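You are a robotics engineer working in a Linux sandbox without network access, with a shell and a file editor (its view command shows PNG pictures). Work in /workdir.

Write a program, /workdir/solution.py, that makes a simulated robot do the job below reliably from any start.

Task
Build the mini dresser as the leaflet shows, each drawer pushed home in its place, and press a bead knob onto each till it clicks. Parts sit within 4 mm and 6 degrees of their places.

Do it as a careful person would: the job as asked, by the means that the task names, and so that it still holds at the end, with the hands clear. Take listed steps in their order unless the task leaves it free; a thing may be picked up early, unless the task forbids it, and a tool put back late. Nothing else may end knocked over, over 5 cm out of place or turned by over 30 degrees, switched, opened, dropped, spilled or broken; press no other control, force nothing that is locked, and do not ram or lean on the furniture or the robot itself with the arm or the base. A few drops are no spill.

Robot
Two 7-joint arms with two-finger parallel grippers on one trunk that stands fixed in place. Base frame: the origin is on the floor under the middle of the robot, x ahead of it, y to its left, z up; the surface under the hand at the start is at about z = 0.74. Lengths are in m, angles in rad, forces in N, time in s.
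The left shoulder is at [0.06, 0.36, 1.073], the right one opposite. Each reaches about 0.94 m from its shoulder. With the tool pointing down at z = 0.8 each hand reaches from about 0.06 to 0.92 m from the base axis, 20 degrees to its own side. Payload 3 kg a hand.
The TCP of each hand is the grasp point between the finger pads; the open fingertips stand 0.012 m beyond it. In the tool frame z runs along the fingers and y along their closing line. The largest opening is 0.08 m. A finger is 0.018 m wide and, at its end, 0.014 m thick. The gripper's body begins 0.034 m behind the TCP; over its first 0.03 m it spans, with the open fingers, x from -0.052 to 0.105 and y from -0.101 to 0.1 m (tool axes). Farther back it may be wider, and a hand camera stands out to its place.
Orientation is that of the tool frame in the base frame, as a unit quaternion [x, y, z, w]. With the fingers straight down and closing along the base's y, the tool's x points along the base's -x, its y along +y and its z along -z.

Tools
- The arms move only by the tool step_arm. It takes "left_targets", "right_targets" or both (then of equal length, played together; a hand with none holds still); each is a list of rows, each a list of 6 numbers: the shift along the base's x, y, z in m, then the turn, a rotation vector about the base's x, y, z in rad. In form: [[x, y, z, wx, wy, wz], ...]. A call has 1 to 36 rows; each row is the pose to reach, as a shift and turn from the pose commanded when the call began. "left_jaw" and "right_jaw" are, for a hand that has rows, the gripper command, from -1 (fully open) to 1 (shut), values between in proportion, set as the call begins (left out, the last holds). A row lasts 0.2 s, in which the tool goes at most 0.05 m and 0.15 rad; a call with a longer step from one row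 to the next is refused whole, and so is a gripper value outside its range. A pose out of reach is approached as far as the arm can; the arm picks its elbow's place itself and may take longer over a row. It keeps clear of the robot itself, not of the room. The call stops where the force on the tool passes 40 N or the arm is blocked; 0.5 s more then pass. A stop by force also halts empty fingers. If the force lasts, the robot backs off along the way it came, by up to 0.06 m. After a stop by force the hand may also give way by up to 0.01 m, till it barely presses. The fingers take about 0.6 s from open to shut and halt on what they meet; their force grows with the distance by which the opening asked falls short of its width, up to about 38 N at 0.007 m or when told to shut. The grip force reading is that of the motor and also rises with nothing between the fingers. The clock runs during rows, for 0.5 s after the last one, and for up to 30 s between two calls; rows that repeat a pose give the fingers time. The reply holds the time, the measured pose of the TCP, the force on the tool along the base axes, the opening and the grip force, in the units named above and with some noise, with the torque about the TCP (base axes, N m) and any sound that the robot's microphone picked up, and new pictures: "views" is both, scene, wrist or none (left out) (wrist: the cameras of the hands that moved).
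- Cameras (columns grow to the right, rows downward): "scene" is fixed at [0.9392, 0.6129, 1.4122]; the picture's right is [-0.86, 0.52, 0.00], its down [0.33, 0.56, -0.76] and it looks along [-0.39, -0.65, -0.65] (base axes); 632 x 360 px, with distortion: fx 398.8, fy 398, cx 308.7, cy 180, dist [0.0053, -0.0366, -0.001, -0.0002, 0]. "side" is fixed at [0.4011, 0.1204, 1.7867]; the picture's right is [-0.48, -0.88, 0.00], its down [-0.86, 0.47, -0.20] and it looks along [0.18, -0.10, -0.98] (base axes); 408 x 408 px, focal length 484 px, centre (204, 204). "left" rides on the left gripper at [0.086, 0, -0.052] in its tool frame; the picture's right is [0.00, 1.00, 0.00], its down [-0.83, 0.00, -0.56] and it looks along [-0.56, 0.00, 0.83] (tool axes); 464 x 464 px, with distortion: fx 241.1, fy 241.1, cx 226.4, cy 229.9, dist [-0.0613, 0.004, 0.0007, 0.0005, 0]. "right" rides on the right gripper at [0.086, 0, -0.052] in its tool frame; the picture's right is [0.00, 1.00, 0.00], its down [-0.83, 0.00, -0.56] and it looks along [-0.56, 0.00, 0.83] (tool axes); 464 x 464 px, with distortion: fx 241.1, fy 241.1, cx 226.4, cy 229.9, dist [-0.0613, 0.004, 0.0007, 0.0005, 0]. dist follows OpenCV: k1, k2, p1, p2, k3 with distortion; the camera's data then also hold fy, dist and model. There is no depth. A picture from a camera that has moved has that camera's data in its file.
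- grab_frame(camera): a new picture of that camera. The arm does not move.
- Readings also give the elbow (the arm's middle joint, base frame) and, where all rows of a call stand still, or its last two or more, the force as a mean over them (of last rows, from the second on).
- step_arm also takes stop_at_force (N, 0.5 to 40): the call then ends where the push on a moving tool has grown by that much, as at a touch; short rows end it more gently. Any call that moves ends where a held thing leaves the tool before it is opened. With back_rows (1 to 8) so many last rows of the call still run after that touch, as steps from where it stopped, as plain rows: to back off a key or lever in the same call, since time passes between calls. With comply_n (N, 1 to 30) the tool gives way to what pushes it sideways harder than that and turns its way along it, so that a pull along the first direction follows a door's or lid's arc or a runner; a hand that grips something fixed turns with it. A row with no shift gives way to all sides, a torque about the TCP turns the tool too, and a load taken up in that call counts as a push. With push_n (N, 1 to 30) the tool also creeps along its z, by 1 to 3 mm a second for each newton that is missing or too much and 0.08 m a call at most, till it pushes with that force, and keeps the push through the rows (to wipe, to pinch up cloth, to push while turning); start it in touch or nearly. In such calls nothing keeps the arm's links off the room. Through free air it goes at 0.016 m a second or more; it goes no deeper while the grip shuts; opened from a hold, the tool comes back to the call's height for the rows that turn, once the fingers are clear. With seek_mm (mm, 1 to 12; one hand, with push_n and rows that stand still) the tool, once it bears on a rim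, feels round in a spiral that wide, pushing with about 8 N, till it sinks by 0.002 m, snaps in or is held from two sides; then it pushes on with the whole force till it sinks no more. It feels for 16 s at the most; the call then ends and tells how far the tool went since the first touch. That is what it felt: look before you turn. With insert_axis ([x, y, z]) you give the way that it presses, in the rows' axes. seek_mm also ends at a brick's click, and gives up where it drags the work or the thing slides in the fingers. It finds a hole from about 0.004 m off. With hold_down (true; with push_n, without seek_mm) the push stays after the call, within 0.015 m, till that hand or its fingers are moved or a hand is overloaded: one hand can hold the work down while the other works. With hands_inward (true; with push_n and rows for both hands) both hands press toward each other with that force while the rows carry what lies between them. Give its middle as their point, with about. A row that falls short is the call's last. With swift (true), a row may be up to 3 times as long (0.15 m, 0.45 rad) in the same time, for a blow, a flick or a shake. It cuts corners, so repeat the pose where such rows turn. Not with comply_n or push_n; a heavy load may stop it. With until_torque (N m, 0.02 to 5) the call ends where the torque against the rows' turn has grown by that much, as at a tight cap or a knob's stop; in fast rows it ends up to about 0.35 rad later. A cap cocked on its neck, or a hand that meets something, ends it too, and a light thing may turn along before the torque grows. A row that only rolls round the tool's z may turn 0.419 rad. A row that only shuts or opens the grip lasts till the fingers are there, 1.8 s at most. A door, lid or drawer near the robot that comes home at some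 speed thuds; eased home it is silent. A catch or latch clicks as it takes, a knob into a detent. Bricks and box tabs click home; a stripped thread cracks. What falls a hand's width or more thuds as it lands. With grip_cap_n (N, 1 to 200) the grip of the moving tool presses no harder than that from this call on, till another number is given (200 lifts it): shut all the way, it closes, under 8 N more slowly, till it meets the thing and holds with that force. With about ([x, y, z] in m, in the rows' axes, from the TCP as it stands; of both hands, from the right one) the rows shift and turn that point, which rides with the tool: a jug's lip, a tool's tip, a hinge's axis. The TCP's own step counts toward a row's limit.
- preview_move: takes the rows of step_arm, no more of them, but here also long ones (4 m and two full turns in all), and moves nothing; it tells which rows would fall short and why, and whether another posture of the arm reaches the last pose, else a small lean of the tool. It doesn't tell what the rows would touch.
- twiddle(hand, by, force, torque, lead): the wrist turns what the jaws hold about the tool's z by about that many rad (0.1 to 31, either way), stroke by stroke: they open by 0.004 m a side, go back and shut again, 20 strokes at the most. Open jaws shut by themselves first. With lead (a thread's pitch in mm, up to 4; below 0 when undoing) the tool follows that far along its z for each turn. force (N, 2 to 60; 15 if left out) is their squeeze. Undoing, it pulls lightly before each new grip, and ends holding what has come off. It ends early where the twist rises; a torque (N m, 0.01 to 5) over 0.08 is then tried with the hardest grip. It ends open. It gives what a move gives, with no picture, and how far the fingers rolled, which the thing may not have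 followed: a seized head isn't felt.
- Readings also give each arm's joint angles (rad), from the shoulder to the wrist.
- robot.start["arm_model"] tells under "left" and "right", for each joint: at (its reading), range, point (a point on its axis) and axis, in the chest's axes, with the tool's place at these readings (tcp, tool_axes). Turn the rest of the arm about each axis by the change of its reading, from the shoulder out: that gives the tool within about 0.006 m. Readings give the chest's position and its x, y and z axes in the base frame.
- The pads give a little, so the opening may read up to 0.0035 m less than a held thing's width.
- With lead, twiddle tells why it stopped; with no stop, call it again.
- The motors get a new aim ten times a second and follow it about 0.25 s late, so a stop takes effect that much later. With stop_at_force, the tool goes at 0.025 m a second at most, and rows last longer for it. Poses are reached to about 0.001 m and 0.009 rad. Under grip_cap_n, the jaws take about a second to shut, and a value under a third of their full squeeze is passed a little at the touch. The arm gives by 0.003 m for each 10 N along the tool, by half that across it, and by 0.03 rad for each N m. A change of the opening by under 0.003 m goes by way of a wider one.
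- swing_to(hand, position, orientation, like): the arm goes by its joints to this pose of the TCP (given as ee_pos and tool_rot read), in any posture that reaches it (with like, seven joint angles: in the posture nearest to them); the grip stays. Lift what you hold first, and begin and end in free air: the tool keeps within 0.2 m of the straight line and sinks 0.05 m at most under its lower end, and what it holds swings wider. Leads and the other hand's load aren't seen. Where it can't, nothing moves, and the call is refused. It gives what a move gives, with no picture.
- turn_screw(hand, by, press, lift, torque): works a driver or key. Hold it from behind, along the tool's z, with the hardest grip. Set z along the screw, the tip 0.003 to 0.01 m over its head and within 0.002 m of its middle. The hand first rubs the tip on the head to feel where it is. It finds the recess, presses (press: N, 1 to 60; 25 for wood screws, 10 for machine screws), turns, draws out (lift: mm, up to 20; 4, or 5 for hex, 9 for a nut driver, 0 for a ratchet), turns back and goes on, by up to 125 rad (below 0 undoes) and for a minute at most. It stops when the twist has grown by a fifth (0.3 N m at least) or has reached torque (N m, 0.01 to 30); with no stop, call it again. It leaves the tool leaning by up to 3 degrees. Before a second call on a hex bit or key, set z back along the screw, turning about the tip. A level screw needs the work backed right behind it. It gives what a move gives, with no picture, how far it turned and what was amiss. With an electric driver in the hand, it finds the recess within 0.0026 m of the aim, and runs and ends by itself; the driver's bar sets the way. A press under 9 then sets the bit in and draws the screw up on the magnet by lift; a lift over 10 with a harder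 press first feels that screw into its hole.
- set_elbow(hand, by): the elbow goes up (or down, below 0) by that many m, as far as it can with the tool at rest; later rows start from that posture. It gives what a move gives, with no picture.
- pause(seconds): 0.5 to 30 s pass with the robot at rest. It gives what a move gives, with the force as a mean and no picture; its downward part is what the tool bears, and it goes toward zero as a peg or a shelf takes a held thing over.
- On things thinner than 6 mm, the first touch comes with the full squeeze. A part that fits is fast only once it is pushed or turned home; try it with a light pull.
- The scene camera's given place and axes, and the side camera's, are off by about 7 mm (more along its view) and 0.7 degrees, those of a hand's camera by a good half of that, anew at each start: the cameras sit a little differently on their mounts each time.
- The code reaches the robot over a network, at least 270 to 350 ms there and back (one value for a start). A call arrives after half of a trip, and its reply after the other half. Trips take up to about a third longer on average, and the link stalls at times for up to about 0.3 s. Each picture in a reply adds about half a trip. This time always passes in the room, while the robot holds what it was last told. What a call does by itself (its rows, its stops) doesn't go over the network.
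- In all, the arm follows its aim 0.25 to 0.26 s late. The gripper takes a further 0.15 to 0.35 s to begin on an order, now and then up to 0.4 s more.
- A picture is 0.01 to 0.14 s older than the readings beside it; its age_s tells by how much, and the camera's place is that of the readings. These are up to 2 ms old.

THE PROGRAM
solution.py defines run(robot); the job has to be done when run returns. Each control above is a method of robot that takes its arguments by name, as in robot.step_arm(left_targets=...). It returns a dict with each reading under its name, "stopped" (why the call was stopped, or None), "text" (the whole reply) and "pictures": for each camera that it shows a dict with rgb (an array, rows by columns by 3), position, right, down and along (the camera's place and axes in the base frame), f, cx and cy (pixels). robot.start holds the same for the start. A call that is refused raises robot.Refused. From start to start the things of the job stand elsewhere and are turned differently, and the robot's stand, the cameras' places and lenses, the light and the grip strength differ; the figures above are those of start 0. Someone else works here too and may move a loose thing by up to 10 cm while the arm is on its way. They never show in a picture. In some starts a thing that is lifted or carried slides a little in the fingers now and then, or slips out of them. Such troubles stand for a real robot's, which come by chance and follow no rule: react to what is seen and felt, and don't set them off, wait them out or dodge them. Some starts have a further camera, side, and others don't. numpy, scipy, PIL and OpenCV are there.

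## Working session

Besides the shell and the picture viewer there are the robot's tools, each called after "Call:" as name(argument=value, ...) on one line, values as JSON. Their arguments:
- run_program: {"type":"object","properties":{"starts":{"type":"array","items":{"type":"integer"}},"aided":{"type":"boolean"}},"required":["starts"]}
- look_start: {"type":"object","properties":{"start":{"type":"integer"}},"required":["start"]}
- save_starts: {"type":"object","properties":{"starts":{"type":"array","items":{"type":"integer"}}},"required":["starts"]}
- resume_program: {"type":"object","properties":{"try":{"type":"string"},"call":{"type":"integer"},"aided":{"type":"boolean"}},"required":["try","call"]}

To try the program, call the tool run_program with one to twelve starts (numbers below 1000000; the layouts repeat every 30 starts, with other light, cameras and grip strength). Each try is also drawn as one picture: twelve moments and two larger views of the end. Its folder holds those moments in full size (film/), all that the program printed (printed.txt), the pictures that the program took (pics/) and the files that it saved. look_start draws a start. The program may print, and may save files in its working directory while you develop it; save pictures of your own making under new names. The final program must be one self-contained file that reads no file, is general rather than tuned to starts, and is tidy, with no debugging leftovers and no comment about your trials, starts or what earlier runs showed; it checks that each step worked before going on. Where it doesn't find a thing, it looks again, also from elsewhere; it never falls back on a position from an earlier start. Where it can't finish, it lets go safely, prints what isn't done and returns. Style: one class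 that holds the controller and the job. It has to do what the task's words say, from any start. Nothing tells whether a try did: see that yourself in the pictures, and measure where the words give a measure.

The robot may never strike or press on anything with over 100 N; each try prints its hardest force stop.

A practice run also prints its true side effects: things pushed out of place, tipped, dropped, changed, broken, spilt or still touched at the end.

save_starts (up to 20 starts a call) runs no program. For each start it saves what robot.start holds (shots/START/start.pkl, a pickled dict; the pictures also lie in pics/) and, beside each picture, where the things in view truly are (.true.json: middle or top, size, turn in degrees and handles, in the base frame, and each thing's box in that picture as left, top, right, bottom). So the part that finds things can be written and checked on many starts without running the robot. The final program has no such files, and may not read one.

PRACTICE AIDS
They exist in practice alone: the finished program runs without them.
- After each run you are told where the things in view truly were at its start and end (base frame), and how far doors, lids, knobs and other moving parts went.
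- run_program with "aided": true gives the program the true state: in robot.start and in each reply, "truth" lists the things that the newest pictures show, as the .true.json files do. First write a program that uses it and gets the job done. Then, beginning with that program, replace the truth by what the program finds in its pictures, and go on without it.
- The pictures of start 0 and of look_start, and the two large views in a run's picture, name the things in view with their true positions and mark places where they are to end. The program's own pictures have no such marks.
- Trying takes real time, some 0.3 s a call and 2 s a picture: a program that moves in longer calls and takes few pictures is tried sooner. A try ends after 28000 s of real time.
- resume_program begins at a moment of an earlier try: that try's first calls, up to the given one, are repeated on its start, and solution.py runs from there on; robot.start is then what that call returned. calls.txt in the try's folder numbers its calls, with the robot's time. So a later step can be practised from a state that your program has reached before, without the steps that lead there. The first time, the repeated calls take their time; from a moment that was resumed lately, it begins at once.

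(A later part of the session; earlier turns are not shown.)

Call:
run_program(starts=[210,211,212,213,215,217,220,221])

```text
start 210: the program ran to its end; ended at 1901 s after 1092 calls; force stops 0; side effects: none; picture: runs/025_start210/film.png
truly, at the start (base frame, m): side panel middle [0.71, 0.232, 0.805], turned 0.0 degrees; middle panel middle [0.71, 0.185, 0.805], turned 0.0 degrees; side panel middle [0.71, 0.138, 0.805], turned -180.0 degrees; wide panel middle [0.62, 0.185, 0.805], turned -90.0 degrees; card shelf middle [0.7, 0.33, 0.759], turned -90.0 degrees; card shelf middle [0.575, 0.33, 0.759], turned -90.0 degrees; dresser top middle [0.51, -0.033, 0.761], turned -176.0 degrees; card drawer middle [0.568, -0.25, 0.769], turned -90.0 degrees; card drawer middle [0.693, -0.16, 0.769], turned -90.0 degrees; card drawer middle [0.568, -0.16, 0.769], turned -90.0 degrees; card drawer middle [0.693, -0.25, 0.769], turned -90.0 degrees; bead knob middle [0.712, -0.34, 0.756], turned -90.0 degrees; bead knob middle [0.652, -0.34, 0.756], turned -90.0 degrees; bead knob middle [0.592, -0.34, 0.756], turned -90.0 degrees; bead knob middle [0.532, -0.34, 0.756], turned -90.0 degrees; mini dresser board middle [0.615, -0.005, 0.75], turned -90.0 degrees
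truly, at the end (base frame, m): side panel middle [0.681, 0.054, 0.809], turned 0.0 degrees; middle panel middle [0.681, -0.004, 0.809], turned 0.0 degrees; side panel middle [0.681, -0.062, 0.809], turned 180.0 degrees; wide panel middle [0.728, -0.004, 0.809], turned -90.0 degrees; card shelf middle [0.683, 0.027, 0.812], turned -90.0 degrees; card shelf middle [0.684, -0.035, 0.812], turned -90.0 degrees; dresser top middle [0.687, -0.005, 0.872], turned -90.0 degrees; card drawer middle [0.679, 0.025, 0.787], turned -91.0 degrees; card drawer middle [0.613, 0.286, 0.774], turned -66.0 degrees; card drawer middle [0.68, 0.026, 0.836], turned -90.0 degrees; card drawer middle [0.68, -0.035, 0.836], turned -91.0 degrees; bead knob middle [0.633, -0.034, 0.836], turned -91.0 degrees; bead knob middle [0.632, 0.026, 0.787], turned -91.0 degrees; bead knob middle [0.634, 0.026, 0.836], turned -90.0 degrees; bead knob middle [0.532, -0.34, 0.756], turned -90.0 degrees; mini dresser board middle [0.615, -0.005, 0.75], turned -90.0 degrees
right shelf: the right shelf slipped out of the fingers
right shelf: the right shelf lay where it could not be gripped
right shelf: the right shelf had to be laid down for a better grip
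left shelf: the left shelf slipped out of the fingers
left shelf: the left shelf lay where it could not be gripped
left shelf: the left shelf had to be laid down for a better grip
teal drawer: the teal drawer slipped out of the fingers
teal drawer: could not find the teal drawer
teal drawer: could not find the teal drawer
teal drawer: could not find the teal drawer
teal drawer: could not find the teal drawer
teal drawer: could not find the teal drawer
teal drawer: could not find the teal drawer
teal drawer: could not find the teal drawer
teal drawer: could not find the teal drawer
teal drawer: could not find the teal drawer
teal drawer: could not find the teal drawer
teal drawer: could not find the teal drawer
orange drawer: the orange drawer slipped out of the fingers
orange drawer: the orange drawer is not seen in the fingers
teal drawer: could not find the teal drawer
teal drawer: could not find the teal drawer
teal drawer: could not find the teal drawer
teal drawer: could not find the teal drawer
teal drawer: could not find the teal drawer
teal drawer: could not find the teal drawer
teal drawer: could not find the teal drawer
teal drawer: could not find the teal drawer
teal drawer: could not find the teal drawer
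teal drawer: could not find the teal drawer
teal drawer: could not find the teal drawer
teal drawer: could not find the teal drawer
pink knob: the pink knob slipped out of the fingers
blue knob: the blue knob slipped out of the fingers
Not done: teal drawer, teal knob

start 211: the program ran to its end; ended at 2189 s after 1336 calls; force stops 0; side effects: none; picture: runs/025_start211/film.png
truly, at the start (base frame, m): side panel middle [0.61, 0.282, 0.805], turned 0.0 degrees; middle panel middle [0.61, 0.235, 0.805], turned 0.0 degrees; side panel middle [0.61, 0.188, 0.805], turned -180.0 degrees; wide panel middle [0.52, 0.235, 0.805], turned -90.0 degrees; card shelf middle [0.6, 0.38, 0.759], turned -90.0 degrees; card shelf middle [0.475, 0.38, 0.759], turned -90.0 degrees; dresser top middle [0.409, 0.188, 0.761], turned -91.0 degrees; card drawer middle [0.468, -0.2, 0.769], turned -90.0 degrees; card drawer middle [0.593, -0.11, 0.769], turned -90.0 degrees; card drawer middle [0.468, -0.11, 0.769], turned -90.0 degrees; card drawer middle [0.593, -0.2, 0.769], turned -90.0 degrees; bead knob middle [0.612, -0.29, 0.756], turned -90.0 degrees; bead knob middle [0.552, -0.29, 0.756], turned -90.0 degrees; bead knob middle [0.492, -0.29, 0.756], turned -90.0 degrees; bead knob middle [0.432, -0.29, 0.756], turned -90.0 degrees; mini dresser board middle [0.515, 0.045, 0.75], turned -90.0 degrees
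truly, at the end (base frame, m): side panel middle [0.58, 0.103, 0.809], turned 0.0 degrees; middle panel middle [0.581, 0.045, 0.809], turned 0.0 degrees; side panel middle [0.58, -0.013, 0.809], turned 180.0 degrees; wide panel middle [0.627, 0.046, 0.809], turned -90.0 degrees; card shelf middle [0.583, 0.076, 0.812], turned -90.0 degrees; card shelf middle [0.583, 0.015, 0.812], turned -90.0 degrees; dresser top middle [0.586, 0.045, 0.872], turned -90.0 degrees; card drawer middle [0.568, 0.336, 0.774], turned -71.0 degrees; card drawer middle [0.579, 0.014, 0.787], turned -91.0 degrees; card drawer middle [0.578, 0.076, 0.836], turned -90.0 degrees; card drawer middle [0.578, 0.015, 0.836], turned -90.0 degrees; bead knob middle [0.612, -0.29, 0.756], turned -90.0 degrees; bead knob middle [0.552, -0.29, 0.756], turned -90.0 degrees; bead knob middle [0.424, 0.045, 0.756], turned -89.0 degrees; bead knob middle [0.432, -0.29, 0.756], turned -90.0 degrees; mini dresser board middle [0.515, 0.045, 0.75], turned -90.0 degrees
arm was stopped
teal knob: the right arm was stopped
teal knob: the right arm was stopped
teal knob: the right arm was stopped
teal knob: the right arm was stopped
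orange knob: the right arm was stopped
orange knob: the right arm was stopped
orange knob: the right arm was stopped
orange knob: the right arm was stopped
orange knob: the right arm was stopped
orange knob: the right arm was stopped
orange knob: the right arm was stopped
orange knob: the right arm was stopped
orange knob: the right arm was stopped
orange knob: the right arm was stopped
orange knob: the right arm was stopped
orange knob: the right arm was stopped
blue knob: the right arm was stopped
blue knob: the right arm was stopped
blue knob: the right arm was stopped
blue knob: the right arm was stopped
blue knob: the right arm was stopped
blue knob: the right arm was stopped
blue knob: the right arm was stopped
blue knob: the right arm was stopped
blue knob: the right arm was stopped
blue knob: the right arm was stopped
blue knob: the right arm was stopped
blue knob: the right arm was stopped
teal knob: the right arm was stopped
teal knob: the right arm was stopped
teal knob: the right arm was stopped
teal knob: the right arm was stopped
teal knob: the right arm was stopped
teal knob: the right arm was stopped
teal knob: the right arm was stopped
teal knob: the right arm was stopped
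teal knob: the right arm was stopped
teal knob: the right arm was stopped
teal knob: the right arm was stopped
teal knob: the right arm was stopped
orange knob: the right arm was stopped
orange knob: the right arm was stopped
orange knob: the right arm was stopped
orange knob: the right arm was stopped
orange knob: the right arm was stopped
orange knob: the right arm was stopped
orange knob: the right arm was stopped
orange knob: the right arm was stopped
orange knob: the right arm was stopped
orange knob: the right arm was stopped
orange knob: the right arm was stopped
orange knob: the right arm was stopped
blue knob: the right arm was stopped
blue knob: the right arm was stopped
blue knob: the right arm was stopped
blue knob: the right arm was stopped
blue knob: the right arm was stopped
blue knob: the right arm was stopped
blue knob: the right arm was stopped
blue knob: the right arm was stopped
blue knob: the right arm was stopped
blue knob: the right arm was stopped
blue knob: the right arm was stopped
blue knob: the right arm was stopped
Not done: pink drawer, pink knob, teal knob, orange knob, blue knob

start 212: the program ran to its end; ended at 532 s after 263 calls; force stops 1, the hardest at 40 N; side effects: none; picture: runs/025_start212/film.png
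truly, at the start (base frame, m): side panel middle [0.56, 0.282, 0.805], turned 0.0 degrees; middle panel middle [0.56, 0.235, 0.805], turned 0.0 degrees; side panel middle [0.56, 0.188, 0.805], turned -180.0 degrees; wide panel middle [0.47, 0.235, 0.805], turned -90.0 degrees; card shelf middle [0.55, 0.38, 0.759], turned -90.0 degrees; card shelf middle [0.425, 0.38, 0.759], turned -90.0 degrees; dresser top middle [0.338, 0.125, 0.761], turned 87.0 degrees; card drawer middle [0.418, -0.2, 0.769], turned -90.0 degrees; card drawer middle [0.543, -0.11, 0.769], turned -90.0 degrees; card drawer middle [0.418, -0.11, 0.769], turned -90.0 degrees; card drawer middle [0.543, -0.2, 0.769], turned -90.0 degrees; bead knob middle [0.562, -0.29, 0.756], turned -90.0 degrees; bead knob middle [0.502, -0.29, 0.756], turned -90.0 degrees; bead knob middle [0.442, -0.29, 0.756], turned -90.0 degrees; bead knob middle [0.382, -0.29, 0.756], turned -90.0 degrees; grooved plinth middle [0.535, 0.045, 0.757], turned -90.0 degrees
truly, at the end (base frame, m): side panel middle [0.53, 0.103, 0.809], turned 0.0 degrees; middle panel middle [0.529, 0.045, 0.809], turned 0.0 degrees; side panel middle [0.529, -0.013, 0.809], turned 180.0 degrees; wide panel middle [0.576, 0.045, 0.809], turned -90.0 degrees; card shelf middle [0.55, 0.38, 0.759], turned -90.0 degrees; card shelf middle [0.424, 0.355, 0.775], turned -93.0 degrees; dresser top middle [0.338, 0.125, 0.761], turned 87.0 degrees; card drawer middle [0.418, -0.2, 0.769], turned -90.0 degrees; card drawer middle [0.543, -0.11, 0.769], turned -90.0 degrees; card drawer middle [0.418, -0.11, 0.769], turned -90.0 degrees; card drawer middle [0.543, -0.2, 0.769], turned -90.0 degrees; bead knob middle [0.562, -0.29, 0.756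], turned -90.0 degrees; bead knob middle [0.502, -0.29, 0.756], turned -90.0 degrees; bead knob middle [0.442, -0.29, 0.756], turned -90.0 degrees; bead knob middle [0.382, -0.29, 0.756], turned -90.0 degrees; grooved plinth middle [0.535, 0.045, 0.757], turned -90.0 degrees
right shelf: the right shelf slipped out of the fingers
right shelf: the right shelf lay where it could not be gripped
right shelf: the left arm was stopped
right shelf: could not find the right shelf
right shelf: could not find the right shelf
right shelf: could not find the right shelf
right shelf: could not find the right shelf
right shelf: could not find the right shelf
right shelf: could not find the right shelf
right shelf: could not find the right shelf
right shelf: could not find the right shelf
right shelf: could not find the right shelf
Not done: right shelf, left shelf, top, pink drawer, teal drawer, orange drawer, blue drawer, pink knob, teal knob, orange knob, blue knob

start 213: the program ran to its end; ended at 2314 s after 1312 calls; force stops 0; side effects: none; picture: runs/025_start213/film.png
truly, at the start (base frame, m): side panel middle [0.76, 0.282, 0.805], turned 0.0 degrees; middle panel middle [0.76, 0.235, 0.805], turned 0.0 degrees; side panel middle [0.76, 0.188, 0.805], turned -180.0 degrees; wide panel middle [0.67, 0.235, 0.805], turned -90.0 degrees; card shelf middle [0.75, 0.38, 0.759], turned -90.0 degrees; card shelf middle [0.625, 0.38, 0.759], turned -90.0 degrees; dresser top middle [0.572, 0.071, 0.761], turned -27.0 degrees; card drawer middle [0.618, -0.2, 0.769], turned -90.0 degrees; card drawer middle [0.743, -0.11, 0.769], turned -90.0 degrees; card drawer middle [0.618, -0.11, 0.769], turned -90.0 degrees; card drawer middle [0.743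, -0.2, 0.769], turned -90.0 degrees; bead knob middle [0.762, -0.29, 0.756], turned -90.0 degrees; bead knob middle [0.702, -0.29, 0.756], turned -90.0 degrees; bead knob middle [0.642, -0.29, 0.756], turned -90.0 degrees; bead knob middle [0.582, -0.29, 0.756], turned -90.0 degrees; mini dresser board middle [0.665, 0.045, 0.75], turned -90.0 degrees
truly, at the end (base frame, m): side panel middle [0.731, 0.103, 0.809], turned 0.0 degrees; middle panel middle [0.731, 0.045, 0.809], turned 0.0 degrees; side panel middle [0.731, -0.012, 0.809], turned -180.0 degrees; wide panel middle [0.779, 0.045, 0.809], turned -90.0 degrees; card shelf middle [0.735, 0.076, 0.812], turned 90.0 degrees; card shelf middle [0.735, 0.015, 0.812], turned -90.0 degrees; dresser top middle [0.73, 0.045, 0.876], turned -91.0 degrees; card drawer middle [0.729, 0.076, 0.787], turned -90.0 degrees; card drawer middle [0.729, 0.016, 0.787], turned -90.0 degrees; card drawer middle [0.731, 0.077, 0.836], turned -89.0 degrees; card drawer middle [0.515, -0.287, 0.786], turned 92.0 degrees; bead knob middle [0.762, -0.29, 0.756], turned -90.0 degrees; bead knob middle [0.683, 0.076, 0.787], turned -90.0 degrees; bead knob middle [0.683, 0.016, 0.787], turned -90.0 degrees; bead knob middle [0.513, -0.289, 0.756], turned -88.0 degrees; mini dresser board middle [0.665, 0.045, 0.75], turned -90.0 degrees
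d has no free way
blue drawer: the right hand has no free way
blue drawer: the right hand has no free way
blue drawer: the right hand has no free way
blue drawer: the right hand has no free way
blue drawer: the right hand has no free way
blue drawer: the right hand has no free way
blue drawer: the right hand has no free way
blue drawer: the right hand has no free way
blue drawer: the right hand has no free way
pink knob: the right hand has no free way
pink knob: the right hand has no free way
pink knob: the right hand has no free way
pink knob: the right hand has no free way
pink knob: the right hand has no free way
pink knob: the right hand has no free way
pink knob: the right hand has no free way
pink knob: the right hand has no free way
pink knob: the right hand has no free way
pink knob: the right hand has no free way
pink knob: the right hand has no free way
pink knob: the right hand has no free way
teal knob: could not find the teal knob
teal knob: could not find the teal knob
teal knob: could not find the teal knob
teal knob: could not find the teal knob
teal knob: could not find the teal knob
teal knob: could not find the teal knob
teal knob: could not find the teal knob
teal knob: could not find the teal knob
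teal knob: could not find the teal knob
teal knob: could not find the teal knob
teal knob: could not find the teal knob
teal knob: could not find the teal knob
orange knob: could not find the orange knob
orange knob: could not find the orange knob
orange knob: could not find the orange knob
orange knob: could not find the orange knob
orange knob: could not find the orange knob
orange knob: could not find the orange knob
orange knob: could not find the orange knob
orange knob: could not find the orange knob
orange knob: could not find the orange knob
orange knob: could not find the orange knob
orange knob: could not find the orange knob
orange knob: could not find the orange knob
orange knob: could not find the orange knob
orange knob: could not find the orange knob
orange knob: could not find the orange knob
orange knob: could not find the orange knob
orange knob: could not find the orange knob
orange knob: could not find the orange knob
orange knob: could not find the orange knob
orange knob: could not find the orange knob
orange knob: could not find the orange knob
orange knob: could not find the orange knob
orange knob: could not find the orange knob
orange knob: could not find the orange knob
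Not done: blue drawer, orange knob, blue knob

start 215: the program ran to its end; ended at 1370 s after 756 calls; force stops 0; side effects: none; picture: runs/025_start215/film.png
truly, at the start (base frame, m): side panel middle [0.56, 0.332, 0.805], turned 0.0 degrees; middle panel middle [0.56, 0.285, 0.805], turned 0.0 degrees; side panel middle [0.56, 0.238, 0.805], turned -180.0 degrees; wide panel middle [0.47, 0.285, 0.805], turned -90.0 degrees; card shelf middle [0.55, 0.43, 0.759], turned -90.0 degrees; card shelf middle [0.425, 0.43, 0.759], turned -90.0 degrees; dresser top middle [0.385, 0.259, 0.761], turned 87.0 degrees; card drawer middle [0.418, -0.15, 0.769], turned -90.0 degrees; card drawer middle [0.543, -0.06, 0.769], turned -90.0 degrees; card drawer middle [0.418, -0.06, 0.769], turned -90.0 degrees; card drawer middle [0.543, -0.15, 0.769], turned -90.0 degrees; bead knob middle [0.562, -0.24, 0.756], turned -90.0 degrees; bead knob middle [0.502, -0.24, 0.756], turned -90.0 degrees; bead knob middle [0.382, -0.24, 0.756], turned -90.0 degrees; mini dresser leaflet middle [0.743, 0.102, 0.873], turned -91.0 degrees; mini dresser board middle [0.465, 0.095, 0.75], turned -90.0 degrees
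truly, at the end (base frame, m): side panel middle [0.531, 0.153, 0.809], turned 0.0 degrees; middle panel middle [0.531, 0.095, 0.809], turned 0.0 degrees; side panel middle [0.531, 0.038, 0.809], turned 180.0 degrees; wide panel middle [0.578, 0.095, 0.809], turned -90.0 degrees; card shelf middle [0.533, 0.126, 0.812], turned -90.0 degrees; card shelf middle [0.533, 0.065, 0.812], turned 90.0 degrees; dresser top middle [0.537, 0.096, 0.872], turned -90.0 degrees; card drawer middle [0.529, 0.126, 0.787], turned -90.0 degrees; card drawer middle [0.529, 0.065, 0.787], turned -90.0 degrees; card drawer middle [0.53, 0.126, 0.836], turned -90.0 degrees; card drawer middle [0.53, 0.066, 0.836], turned -90.0 degrees; bead knob middle [0.483, 0.066, 0.836], turned -90.0 degrees; bead knob middle [0.483, 0.126, 0.836], turned -90.0 degrees; bead knob middle [0.482, 0.065, 0.787], turned -90.0 degrees; bead knob middle [0.482, 0.125, 0.787], turned -90.0 degrees; grooved plinth middle [0.536, 0.095, 0.757], turned -90.0 degrees
right shelf: the right shelf slipped out of the fingers
right shelf: the right shelf lay where it could not be gripped
right shelf: the right shelf had to be laid down for a better grip
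top: the top slipped out of the fingers
pink drawer: the pink drawer has slid in the fingers
pink knob: the pink knob slipped out of the fingers
The dresser is built.

start 217: the program ran to its end; ended at 529 s after 274 calls; force stops 0; side effects: none; picture: runs/025_start217/film.png
truly, at the start (base frame, m): side panel middle [0.56, 0.332, 0.805], turned 0.0 degrees; middle panel middle [0.56, 0.285, 0.805], turned 0.0 degrees; side panel middle [0.56, 0.238, 0.805], turned -180.0 degrees; wide panel middle [0.47, 0.285, 0.805], turned -90.0 degrees; card shelf middle [0.55, 0.43, 0.759], turned -90.0 degrees; card shelf middle [0.425, 0.43, 0.759], turned -90.0 degrees; dresser top middle [0.372, 0.295, 0.761], turned 75.0 degrees; card drawer middle [0.418, -0.15, 0.769], turned -90.0 degrees; card drawer middle [0.543, -0.06, 0.769], turned -90.0 degrees; card drawer middle [0.418, -0.06, 0.769], turned -90.0 degrees; card drawer middle [0.543, -0.15, 0.769], turned -90.0 degrees; bead knob middle [0.561, -0.24, 0.756], turned -90.0 degrees; bead knob middle [0.501, -0.24, 0.756], turned -90.0 degrees; bead knob middle [0.441, -0.24, 0.756], turned -90.0 degrees; bead knob middle [0.381, -0.24, 0.756], turned -90.0 degrees; mini dresser leaflet middle [0.739, 0.159, 0.873], turned -89.0 degrees
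truly, at the end (base frame, m): side panel middle [0.53, 0.153, 0.809], turned 0.0 degrees; middle panel middle [0.53, 0.095, 0.809], turned 0.0 degrees; side panel middle [0.53, 0.038, 0.809], turned -180.0 degrees; wide panel middle [0.577, 0.096, 0.809], turned -90.0 degrees; card shelf middle [0.531, 0.126, 0.812], turned -89.0 degrees; card shelf middle [0.533, 0.065, 0.812], turned 90.0 degrees; dresser top middle [0.396, 0.087, 0.761], turned -4.0 degrees; card drawer middle [0.418, -0.15, 0.769], turned -90.0 degrees; card drawer middle [0.543, -0.06, 0.769], turned -90.0 degrees; card drawer middle [0.418, -0.06, 0.769], turned -90.0 degrees; card drawer middle [0.543, -0.15, 0.769], turned -90.0 degrees; bead knob middle [0.561, -0.24, 0.756], turned -90.0 degrees; bead knob middle [0.501, -0.24, 0.756], turned -90.0 degrees; bead knob middle [0.441, -0.24, 0.756], turned -90.0 degrees; bead knob middle [0.381, -0.24, 0.756], turned -90.0 degrees; mini dresser board middle [0.465, 0.095, 0.75], turned -90.0 degrees
left shelf: the left shelf slipped out of the fingers
left shelf: the left shelf lay where it could not be gripped
left shelf: the left shelf had to be laid down for a better grip
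top: row 1 steps farther than a row can; nothing moved
top: the top lay where it could not be gripped
top: the top lay where it could not be gripped
top: the top lay where it could not be gripped
top: the top lay where it could not be gripped
top: the top lay where it could not be gripped
top: the top lay where it could not be gripped
top: the top lay where it could not be gripped
top: the top lay where it could not be gripped
top: the top lay where it could not be gripped
top: the top lay where it could not be gripped
top: the top lay where it could not be gripped
Not done: top, pink drawer, teal drawer, orange drawer, blue drawer, pink knob, teal knob, orange knob, blue knob

start 220: the program ran to its end; ended at 1810 s after 1065 calls; force stops 2, the hardest at 41 N; side effects: pressed on wallx- with the arm or base; picture: runs/025_start220/film.png
truly, at the start (base frame, m): side panel middle [0.61, 0.332, 0.805], turned 0.0 degrees; middle panel middle [0.61, 0.285, 0.805], turned 0.0 degrees; side panel middle [0.61, 0.238, 0.805], turned -180.0 degrees; wide panel middle [0.52, 0.285, 0.805], turned -90.0 degrees; card shelf middle [0.6, 0.43, 0.759], turned -90.0 degrees; card shelf middle [0.475, 0.43, 0.759], turned -90.0 degrees; dresser top middle [0.425, 0.092, 0.761], turned -20.0 degrees; card drawer middle [0.468, -0.15, 0.769], turned -90.0 degrees; card drawer middle [0.593, -0.06, 0.769], turned -90.0 degrees; card drawer middle [0.468, -0.06, 0.769], turned -90.0 degrees; card drawer middle [0.593, -0.15, 0.769], turned -90.0 degrees; bead knob middle [0.611, -0.24, 0.756], turned -90.0 degrees; bead knob middle [0.551, -0.24, 0.756], turned -90.0 degrees; bead knob middle [0.491, -0.24, 0.756], turned -90.0 degrees; bead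 knob middle [0.431, -0.24, 0.756], turned -90.0 degrees; grooved plinth middle [0.585, 0.095, 0.757], turned -90.0 degrees
truly, at the end (base frame, m): side panel middle [0.581, 0.154, 0.809], turned 0.0 degrees; middle panel middle [0.581, 0.095, 0.809], turned 0.0 degrees; side panel middle [0.581, 0.038, 0.809], turned 180.0 degrees; wide panel middle [0.627, 0.096, 0.809], turned -90.0 degrees; card shelf middle [0.583, 0.126, 0.812], turned -90.0 degrees; card shelf middle [0.583, 0.065, 0.812], turned 90.0 degrees; dresser top middle [0.506, 0.144, 0.823], turned 1.0 degrees; card drawer middle [0.579, 0.127, 0.787], turned -90.0 degrees; card drawer middle [0.579, 0.066, 0.787], turned -90.0 degrees; card drawer middle [0.579, 0.126, 0.836], turned -90.0 degrees; card drawer middle [0.49, 0.05, 0.786], turned -92.0 degrees; bead knob middle [0.612, -0.24, 0.756], turned -90.0 degrees; bead knob middle [0.552, -0.24, 0.756], turned -90.0 degrees; bead knob middle [0.492, -0.24, 0.756], turned -90.0 degrees; bead knob middle [0.432, -0.24, 0.756], turned -90.0 degrees; mini dresser board middle [0.515, 0.095, 0.75], turned -90.0 degrees
arm was stopped
pink knob: the right arm was stopped
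pink knob: the right arm was stopped
pink knob: the right arm was stopped
pink knob: the right arm was stopped
teal knob: the right arm was stopped
teal knob: the right arm was stopped
teal knob: the right arm was stopped
teal knob: the right arm was stopped
teal knob: the right arm was stopped
teal knob: the right arm was stopped
teal knob: the right arm was stopped
teal knob: the right arm was stopped
teal knob: the right arm was stopped
teal knob: the right arm was stopped
teal knob: the right arm was stopped
teal knob: the right arm was stopped
orange knob: the right arm was stopped
orange knob: the right arm was stopped
orange knob: the right arm was stopped
orange knob: the right arm was stopped
orange knob: the right arm was stopped
orange knob: the right arm was stopped
orange knob: the right arm was stopped
orange knob: the right arm was stopped
orange knob: the right arm was stopped
orange knob: the right arm was stopped
orange knob: the right arm was stopped
orange knob: the right arm was stopped
pink knob: the right arm was stopped
pink knob: the right arm was stopped
pink knob: the right arm was stopped
pink knob: the right arm was stopped
pink knob: the right arm was stopped
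pink knob: the right arm was stopped
pink knob: the right arm was stopped
pink knob: the right arm was stopped
pink knob: the right arm was stopped
pink knob: the right arm was stopped
pink knob: the right arm was stopped
pink knob: the right arm was stopped
teal knob: the right arm was stopped
teal knob: the right arm was stopped
teal knob: the right arm was stopped
teal knob: the right arm was stopped
teal knob: the right arm was stopped
teal knob: the right arm was stopped
teal knob: the right arm was stopped
teal knob: the right arm was stopped
teal knob: the right arm was stopped
teal knob: the right arm was stopped
teal knob: the right arm was stopped
teal knob: the right arm was stopped
orange knob: the right arm was stopped
orange knob: the right arm was stopped
orange knob: the right arm was stopped
orange knob: the right arm was stopped
orange knob: the right arm was stopped
orange knob: the right arm was stopped
orange knob: the right arm was stopped
orange knob: the right arm was stopped
orange knob: the right arm was stopped
orange knob: the right arm was stopped
orange knob: the right arm was stopped
orange knob: the right arm was stopped
Not done: blue drawer, pink knob, teal knob, orange knob, blue knob

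start 221: the program ran to its end; ended at 1418 s after 820 calls; force stops 0; side effects: none; picture: runs/025_start221/film.png
truly, at the start (base frame, m): side panel middle [0.76, 0.332, 0.805], turned 0.0 degrees; middle panel middle [0.76, 0.285, 0.805], turned 0.0 degrees; side panel middle [0.76, 0.238, 0.805], turned -180.0 degrees; wide panel middle [0.67, 0.285, 0.805], turned -90.0 degrees; card shelf middle [0.75, 0.43, 0.759], turned -90.0 degrees; card shelf middle [0.625, 0.43, 0.759], turned -90.0 degrees; dresser top middle [0.545, 0.229, 0.761], turned 78.0 degrees; card drawer middle [0.618, -0.15, 0.769], turned -90.0 degrees; card drawer middle [0.743, -0.06, 0.769], turned -90.0 degrees; card drawer middle [0.618, -0.06, 0.769], turned -90.0 degrees; card drawer middle [0.743, -0.15, 0.769], turned -90.0 degrees; bead knob middle [0.762, -0.24, 0.756], turned -90.0 degrees; bead knob middle [0.702, -0.24, 0.756], turned -90.0 degrees; bead knob middle [0.642, -0.24, 0.756], turned -90.0 degrees; bead knob middle [0.582, -0.24, 0.756], turned -90.0 degrees; mini dresser board middle [0.665, 0.095, 0.75], turned -90.0 degrees
truly, at the end (base frame, m): side panel middle [0.731, 0.154, 0.809], turned 0.0 degrees; middle panel middle [0.731, 0.095, 0.809], turned 0.0 degrees; side panel middle [0.731, 0.038, 0.809], turned -180.0 degrees; wide panel middle [0.778, 0.095, 0.809], turned -90.0 degrees; card shelf middle [0.733, 0.126, 0.813], turned -89.0 degrees; card shelf middle [0.733, 0.064, 0.812], turned -90.0 degrees; dresser top middle [0.737, 0.095, 0.872], turned -90.0 degrees; card drawer middle [0.729, 0.127, 0.787], turned -89.0 degrees; card drawer middle [0.729, 0.065, 0.787], turned -89.0 degrees; card drawer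 middle [0.73, 0.126, 0.836], turned -89.0 degrees; card drawer middle [0.73, 0.064, 0.836], turned -90.0 degrees; bead knob middle [0.684, 0.064, 0.836], turned -90.0 degrees; bead knob middle [0.682, 0.065, 0.787], turned -89.0 degrees; bead knob middle [0.683, 0.126, 0.836], turned -89.0 degrees; bead knob middle [0.669, 0.126, 0.756], turned -89.0 degrees; mini dresser board middle [0.665, 0.095, 0.75], turned -90.0 degrees
left shelf: the left shelf slipped out of the fingers
left shelf: the left shelf lay where it could not be gripped
left shelf: the left shelf had to be laid down for a better grip
top: the top slipped out of the fingers
top: the top slipped out of the fingers
teal drawer: the teal drawer slipped out of the fingers
orange drawer: the orange drawer is not seen in the fingers
blue drawer: the blue drawer slipped out of the fingers
pink knob: the pink knob slipped out of the fingers
pink knob: the pink knob slipped out of the fingers
pink knob: the pink knob lay where it could not be gripped
pink knob: the pink knob lay where it could not be gripped
pink knob: the pink knob lay where it could not be gripped
pink knob: the pink knob lay where it could not be gripped
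pink knob: the pink knob lay where it could not be gripped
pink knob: the pink knob lay where it could not be gripped
pink knob: the pink knob lay where it could not be gripped
pink knob: the pink knob lay where it could not be gripped
pink knob: the pink knob lay where it could not be gripped
pink knob: the pink knob lay where it could not be gripped
pink knob: the pink knob lay where it could not be gripped
pink knob: the pink knob lay where it could not be gripped
pink knob: the pink knob lay where it could not be gripped
pink knob: the pink knob lay where it could not be gripped
pink knob: the pink knob lay where it could not be gripped
pink knob: the pink knob lay where it could not be gripped
pink knob: the pink knob lay where it could not be gripped
pink knob: the pink knob lay where it could not be gripped
pink knob: the pink knob lay where it could not be gripped
pink knob: the pink knob lay where it could not be gripped
pink knob: the pink knob lay where it could not be gripped
pink knob: the pink knob lay where it could not be gripped
Not done: pink knob
```

```bash
cd /workdir/w; for s in 211 213 220; do echo == $s; uniq -c ../runs/025_start$s/printed.txt | head -24; done; python lv.py 025_start213 '^top' -f | cut -c1-220 | tail -40
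```

```text
== 211
      1 right shelf: the right shelf slipped out of the fingers
      1 right shelf: the right shelf lay where it could not be gripped
      1 right shelf: the right shelf had to be laid down for a better grip
      1 left shelf: the left shelf slipped out of the fingers
      1 left shelf: the left shelf lay where it could not be gripped
      1 left shelf: the left shelf had to be laid down for a better grip
      1 pink drawer: the pink drawer slipped out of the fingers
      2 pink drawer: the pink drawer is not seen in its place
     21 pink drawer: could not find the pink drawer
     12 teal knob: the right arm was stopped
     12 orange knob: the right arm was stopped
     12 blue knob: the right arm was stopped
     12 teal knob: the right arm was stopped
     12 orange knob: the right arm was stopped
     12 blue knob: the right arm was stopped
      1 Not done: pink drawer, pink knob, teal knob, orange knob, blue knob
== 213
      1 right shelf: the right shelf slipped out of the fingers
      1 right shelf: the right shelf lay where it could not be gripped
      1 right shelf: the right shelf had to be laid down for a better grip
      1 right shelf: the right shelf slipped out of the fingers
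      1 right shelf: the right shelf had to be laid down for a better grip
      1 left shelf: the left shelf slipped out of the fingers
      1 left shelf: the left shelf lay where it could not be gripped
      1 left shelf: the left shelf had to be laid down for a better grip
      1 left shelf: the left shelf slipped out of the fingers
      4 teal drawer: the teal drawer has slid in the fingers
      1 blue drawer: the blue drawer slipped out of the fingers
      1 blue drawer: the fingers did not close on the blue drawer
     22 blue drawer: the right hand has no free way
     12 pink knob: the right hand has no free way
     12 teal knob: could not find the teal knob
     24 orange knob: could not find the orange knob
      1 Not done: blue drawer, orange knob, blue knob
== 220
      1 right shelf: the right shelf slipped out of the fingers
      1 right shelf: the left arm was stopped
      1 right shelf: the right shelf had to be laid down for a better grip
      1 left shelf: the left shelf slipped out of the fingers
      1 left shelf: the left shelf lay where it could not be gripped
      1 left shelf: the left shelf had to be laid down for a better grip
      1 blue drawer: the blue drawer slipped out of the fingers
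      1 blue drawer: the right arm was stopped
     22 blue drawer: could not find the blue drawer
     12 pink knob: the right arm was stopped
     12 teal knob: the right arm was stopped
     12 orange knob: the right arm was stopped
     12 pink knob: the right arm was stopped
     12 teal knob: the right arm was stopped
     12 orange knob: the right arm was stopped
      1 Not done: blue drawer, pink knob, teal knob, orange knob, blue knob
#326 step top 0
   fit top 0.86 v[58] at [-163.6 24.2 -13.1 -0.1 -0.2 63.5] 
   fit top 0.63 v[59] at [-144.5 14.6 58.8 -29.7 29.6 86.7] 
   under 43.10 77.77
   fit plinth 0.54 v[60] seat [0.0 0.0 0.0 0.0 0.0 0.0] 
   fit top 0.66 v[60, 61] seat [1.4 2.1 30.9 -0.1 -0.4 0.2] 
   slid top [-0.1 0.7 -0.1 -0.1 -0.3 0.2]
   fit back panel 0.76 v[60, 61] seat [0.1 0.4 -0.1 -0.1 0.1 -0.0] 
   fit right panel 0.50 v[60, 61] seat [-0.4 -0.4 -0.4 0.0 -0.2 0.1] 
   fit middle panel 0.46 v[60, 61] seat [0.6 -0.1 0.7 0.6 -0.8 0.1] 
   fit left panel 0.49 v[60, 61] seat [-0.2 0.4 0.2 0.1 0.1 0.2] 
   tops [[-0.5 0.2] [-0.6 -0.4] [-0.1 -0.7] [-0.1 0.2]]
   lower top [0.2 0.5 -0.8 -0.5 0.1 0.1] [-0.7 0.1 2.3]
   fit plinth 0.61 v[62] seat [0.0 0.0 0.0 0.0 0.0 0.0] 
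   fit top 0.73 v[62, 63] seat [0.0 0.2 -0.8 -0.3 -0.2 0.0] 
   spot pink drawer 0.53 v[64] at [-116.6 -244.6 2.4 0.0 0.0 0.1] 
   spot teal drawer 0.81 v[64] at [8.4 -154.0 2.4 0.0 0.0 0.3] 
   spot orange drawer 0.66 v[64] at [-116.7 -154.3 3.4 0.0 0.0 0.1] 
   spot blue drawer 0.85 v[64] at [8.6 -244.5 1.8 0.0 0.0 -0.0] 
   spot pink knob 0.78 v[64] at [-32.7 -334.4 -10.0 0.0 0.0 -0.5] 
   spot teal knob 0.73 v[64] at [-152.6 -334.3 -9.9 0.0 0.0 -1.5] 
   spot orange knob 0.57 v[64] at [-92.1 -334.0 -9.9 0.0 0.0 179.8] 
   spot blue knob 0.56 v[64] at [27.0 -334.6 -9.9 0.0 0.0 2.6] 
```

```bash
cd /workdir/w; python lv.py 025_start213 'teal drawer|orange drawer' | cut -c1-200 | head -70
```

```text
#409 step orange drawer 0
#425 step teal drawer 0
   slid teal drawer [-1.9 0.2 -15.2 -0.0 0.0 -0.2]
   setback teal drawer the teal drawer has slid in the fingers
#459 step teal drawer 1
   fit teal drawer 0.08 v[75] seat [-109.6 -0.6 5.1 -0.7 -16.0 -0.7] 
   slid teal drawer [-1.9 0.5 -17.5 0.3 3.1 0.3]
   setback teal drawer the teal drawer has slid in the fingers
#493 step teal drawer 2
   fit teal drawer 0.34 v[78] seat [-113.2 0.1 -7.6 1.1 1.6 1.2] 
   fit teal drawer 0.34 v[78] seat [-113.2 0.1 -7.6 1.2 1.6 1.3] 
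   fit teal drawer 0.08 v[78] seat [-111.2 -1.0 6.4 -1.2 -16.1 -0.5] 
   fit teal drawer 0.33 v[78] seat [-113.2 0.1 -7.6 1.1 1.6 1.2] 
   fit teal drawer 0.35 v[78] seat [-113.2 0.1 -7.6 1.2 1.6 1.2] 
   fit teal drawer 0.33 v[78] seat [-113.2 0.1 -7.6 1.1 1.7 1.2] 
   fit teal drawer 0.35 v[78] seat [-113.2 0.1 -7.6 1.2 1.6 1.3] 
   slid teal drawer [-5.1 1.0 -21.7 -0.1 -1.0 1.2]
   setback teal drawer the teal drawer has slid in the fingers
#528 step teal drawer 3
   slid teal drawer [0.1 0.1 -0.3 0.1 2.2 -0.4]
   fit middle panel 0.33 v[81] seat [0.7 -0.0 0.7 0.2 -0.8 0.1] 
   fit right panel 0.35 v[81] seat [-0.1 -0.2 -0.4 -0.1 -0.2 0.0] 
   sway teal drawer [-0.1 -0.2]
   inject teal drawer [-75.2 -31.2 22.3 -0.1 0.1 -0.1]
   enter teal drawer [-53.2 -1.2 2.6 -0.0 -0.1 -0.1] [0.1 0.3 -0.4]
   fit teal drawer 0.23 v[82] seat [-113.1 1.2 -1.4 0.3 -9.4 0.6] 
   fit teal drawer 0.29 v[82] seat [-118.0 1.1 -2.3 0.3 -9.3 0.7] 
   fit teal drawer 0.29 v[82] seat [-118.0 1.1 -2.3 0.3 -9.4 0.7] 
   fit teal drawer 0.17 v[82] seat [-107.5 1.2 -0.6 0.3 -14.0 0.6] 
   fit teal drawer 0.19 v[82] seat [-109.5 1.2 -0.8 0.3 -9.6 0.6] 
   fit teal drawer 0.29 v[82] seat [-118.0 1.1 -2.3 0.3 -9.4 0.7] 
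   fit teal drawer 0.19 v[82] seat [-117.6 0.7 -5.7 -0.4 10.0 -0.6] 
   fit teal drawer 0.38 v[82] at [-138.8 -29.3 16.5 0.3 -9.0 0.7] 
   fit teal drawer 0.39 v[82] at [-138.9 -29.3 16.4 0.3 -9.3 0.7] 
   slid teal drawer [-15.2 0.5 -6.3 0.4 -8.0 0.2]
   setback teal drawer the teal drawer has slid in the fingers
#569 step teal drawer 4
   fit teal drawer 0.29 v[85] seat [-110.6 -0.2 -0.5 -0.2 6.5 -0.1] 
   slid teal drawer [-0.5 0.0 0.4 0.2 1.7 -0.5]
   fit middle panel 0.36 v[85] seat [0.7 0.6 0.7 -0.3 -0.8 0.0] 
   fit right panel 0.30 v[85] seat [0.2 -0.4 -0.4 0.2 -0.2 0.0] 
   sway teal drawer [0.5 -0.2]
   enter teal drawer [-22.4 0.4 2.7 -0.0 -0.1 -0.0] [-1.1 -0.3 -0.8]
   creep [2.8 -0.0 0.3] [-0.3 -0.4 -0.6]
   creep [2.3 -0.8 -0.6] [-0.2 -0.1 0.5]
   creep [1.4 -0.2 0.4] [-0.3 0.2 0.5]
   creep [1.4 -0.1 0.4] [0.9 0.1 -0.1]
   creep [-0.0 -0.2 -0.7] [-0.2 0.3 0.2]
   creep [7.7 -0.3 0.3] [-0.1 0.4 0.3]
   creep [5.8 0.5 0.3] [-0.1 -0.0 0.7]
   creep [5.3 -0.5 0.4] [0.5 -0.3 -0.6]
   creep [4.6 0.2 -0.4] [-0.7 -0.0 -0.4]
   creep [3.2 0.1 -0.5] [-0.2 0.4 -0.4]
   creep [3.2 0.1 -0.5] [-0.3 0.1 0.1]
   creep [2.5 0.8 0.7] [0.4 0.4 0.6]
   creep [1.5 -0.5 -0.5] [0.2 0.1 0.9]
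   creep [0.8 0.1 0.6] [-0.4 0.1 0.2]
   creep [0.1 -0.5 -0.5] [-0.7 1.1 0.1]
   home teal drawer 0 [-0.4 0.5 0.4 -0.0 0.1 0.1] [-0.7 1.1 0.1] 3.40
#622 step orange drawer 0
   fit orange drawer 0.18 v[89] at [-127.9 26.6 61.9 0.2 -16.0 3.4] 
   fit orange drawer 0.21 v[89] seat [-119.4 -4.1 -13.4 -1.0 -6.3 1.0] 
   fit orange drawer 0.12 v[89] seat [-118.7 -5.2 -21.6 -2.5 -0.4 0.7] 
   slid orange drawer [0.1 0.3 0.1 -0.2 1.0 0.2]
   sway orange drawer [0.3 0.3]
   enter orange drawer [-22.3 0.7 1.7 0.1 0.0 0.0] [0.9 0.2 -0.8]
   creep [2.9 1.0 0.7] [-0.8 -0.7 0.6]
   creep [2.0 -0.1 -0.0] [-0.4 -0.9 0.0]
   creep [1.7 -1.3 0.1] [-0.5 -0.1 0.3]
   creep [0.6 -0.4 -0.0] [0.3 0.0 -0.4]
```

View /workdir/runs/025_start213/film.png

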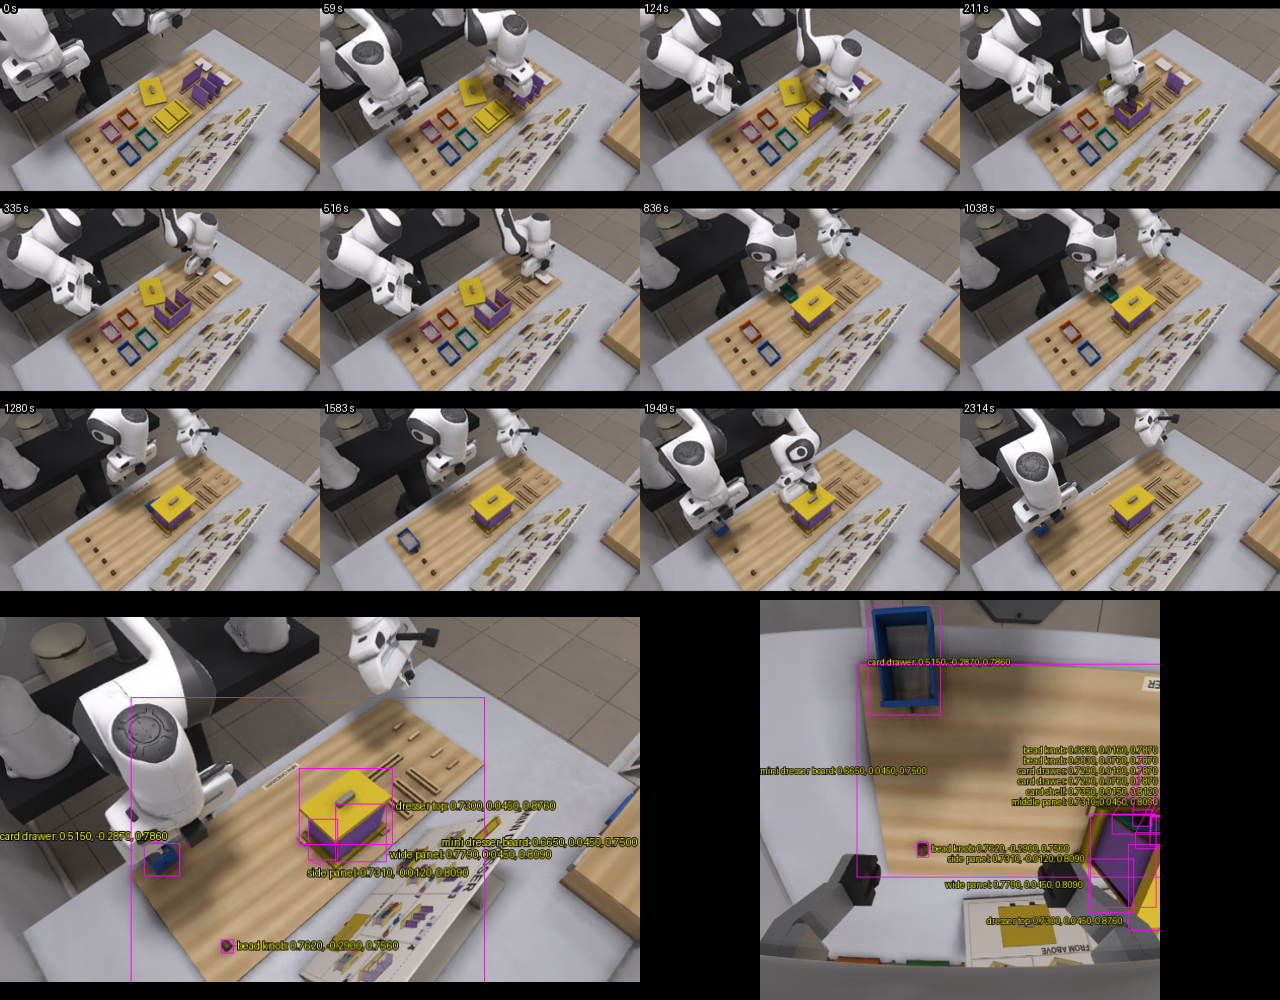

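```bash
cd /workdir/w; python lv.py 025_start213 'blue drawer' -a | grep -v 'creep' | cut -c1-170 | awk '/step blue drawer 3/{exit} {print}' | tail -52
```

```text
  #685 1222s r r4 [10.4 -246.3 7.5 0.4 -0.5 0.3] F [-0.2 -0.5 -0.2] w75.5  
  #686 1223s r r2 [8.4 -246.0 6.0 -0.1 -0.5 0.3] F [0.4 0.3 -0.2] w75.5  
  #687 1225s r r2 [7.9 -246.4 6.0 -0.1 -0.5 0.3] F [0.0 -0.3 0.6] w51.3  
  #688 1226s r r2 [7.2 -245.5 20.4 -0.1 -0.6 0.3] F [0.1 -0.5 -0.3] w51.3  
  #690 1231s r r16 [-163.6 0.9 27.3 0.4 0.1 -0.1] F [0.0 -0.6 -0.2] w51.3  
  #691 1234s r r6 [-162.5 -1.8 10.3 0.3 0.1 -0.1] F [-0.5 0.1 -0.4] w51.3  
  #692 1236s r r6 [-160.5 -1.4 6.5 -0.2 -0.1 0.0] F [-1.3 -0.8 -0.5] w51.3 stopped in row 6 (right hand): TOUCH 
  #693 1237s r r2 [-160.4 -1.4 6.5 -0.2 -0.1 0.0] F [-0.5 -1.0 -0.2] w75.5  
  #694 1239s r r4 [-161.4 -1.3 55.1 -0.2 -0.1 0.0] F [0.7 0.6 -1.5] w75.5  
  #695 1242s r r11 [-131.3 -300.7 189.7 -0.2 -0.1 0.0] F [-0.1 0.4 -0.4] w75.5  
  #697 1246s l r11 [-195.2 1.2 70.8 -180.2 39.6 0.1] F [0.8 1.2 -0.2] w79.9  
  #700 1248s l r1 [-196.1 -1.2 49.9 -180.1 40.9 -0.4] F [-0.6 0.3 -0.3] w79.9  
  #701 1251s l r9 [-196.3 -1.7 12.2 -180.1 40.7 -0.4] F [-0.1 -0.2 -0.6] w79.9  
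  #702 1253s l r5 [-195.2 -0.4 5.5 -179.5 40.7 -0.0] F [0.0 0.9 0.0] w79.9  
  #703 1254s l r2 [-195.0 -1.7 7.1 -179.4 40.7 0.7] F [0.6 0.5 1.0] w79.9  
  #704 1256s l r2 [-194.9 -1.6 6.9 -179.6 40.6 0.7] F [-0.7 -0.4 -0.4] w53.6  
  #705 1257s l r2 [-195.4 -1.3 21.3 -179.4 40.6 0.9] F [-0.6 0.8 -0.8] w53.6  
  #706 1259s l r3 [-152.9 -29.7 76.4 -180.0 40.1 0.3] F [-0.7 -0.2 0.6] w53.6  
   slid blue drawer [-0.3 0.1 0.2 -0.0 1.5 -0.4]
   sway blue drawer [0.6 -0.1]
  #708 1262s l r3 [-136.7 -30.3 76.0 -179.7 41.2 0.3] F [0.2 0.1 0.2] w53.6  
  #709 1264s l r8 [-105.9 -31.1 77.1 -179.7 41.5 0.0] F [-1.1 -0.3 0.6] w53.6  
   inject blue drawer [-71.3 -30.7 73.6 -0.2 0.0 -0.2]
  #710 1266s l r4 [-90.3 -30.7 75.3 -179.7 41.4 0.0] F [0.7 -1.0 -0.3] w59.6  
  #711 1268s l r2 [-90.4 -30.8 76.1 -179.6 41.7 0.3] F [-0.5 0.1 0.4] w0.0  
  #712 1269s l r1 [-90.4 -30.8 76.1 -179.6 41.7 0.3] F [-0.4 0.5 0.1] w0.0  
   setback blue drawer the blue drawer slipped out of the fingers
#713 step blue drawer 1
  #714 1274s l r11 [-99.4 291.1 131.4 -152.1 36.6 17.8] F [0.7 0.2 -0.5] w0.0  
  #715 1277s r r10 [-87.4 -30.7 244.2 -0.2 -9.9 0.1] F [-0.7 -0.5 0.1] w79.7  
  #717 1280s r r4 [-169.6 -60.0 190.1 -0.3 -10.0 -0.1] F [0.8 1.0 0.2] w79.7  
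   spot blue drawer 0.46 v[95] seat [-63.2 0.1 -66.9 0.0 0.0 0.6] 
  #720 1294s r r34 [-83.6 -34.7 188.9 156.9 35.0 0.3] F [0.2 1.1 0.7] w75.4  
  #721 1297s r r14 [-70.5 -32.6 72.1 180.6 42.1 0.5] F [0.5 0.0 -0.5] w75.4  
   fit blue drawer 0.09 v[96] seat [-65.3 -0.7 -66.3 0.0 -0.0 -0.5] 
   fit blue drawer 0.09 v[96] seat [-65.3 -0.7 -66.3 0.0 -0.0 -0.5] 
  #723 1307s r r36 [-94.4 -31.4 197.8 37.7 1.0 0.1] F [0.1 -0.1 -0.7] w79.4  
  #724 1311s r r14 [-99.1 -30.7 174.6 0.1 -9.9 0.1] F [-0.5 -0.2 0.4] w79.4  
  #726 1314s r r3 [-168.3 -61.5 190.0 0.0 -10.0 0.0] F [0.8 -0.5 0.5] w79.4  
   spot blue drawer 0.50 v[98] seat [-63.1 0.2 -66.8 0.0 0.0 0.8] 
  #729 1325s r r34 [-82.5 -35.3 69.9 157.3 35.4 0.7] F [0.3 -0.6 -0.2] w79.4  
  #730 1328s r r10 [-69.9 -30.1 52.7 180.8 42.3 0.7] F [0.6 0.3 0.4] w79.4  
  #731 1330s r r9 [-70.3 -30.5 20.8 180.8 42.3 0.7] F [-0.1 0.1 0.6] w79.4 stopped in row 8 (right hand): TOUCH 
  #732 1332s r r12 [-70.3 -30.8 20.9 181.0 41.9 0.4] F [-1.0 0.1 0.4] w79.4 stopped in row 3 (right hand): TOUCH 
  #733 1334s r r2 [-70.3 -30.8 21.0 181.0 42.1 0.6] F [0.0 -0.7 -0.4] w75.4  
  #734 1335s r r3 [-69.5 -31.6 79.9 181.0 41.9 0.4] F [0.2 0.6 -0.6] w75.4  
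   setback blue drawer the fingers did not close on the blue drawer
#734 step blue drawer 2
  #736 1337s r r1 [-69.6 -30.7 72.2 181.0 42.1 0.6] F [-0.6 -0.2 -0.4] w75.4  
   fit blue drawer 0.12 v[99] seat [-63.9 -0.0 -66.2 -0.0 -0.0 4.1] 
   fit blue drawer 0.12 v[99] seat [-63.9 -0.0 -66.2 -0.0 -0.0 4.1] 
   setback blue drawer the right hand has no free way
```

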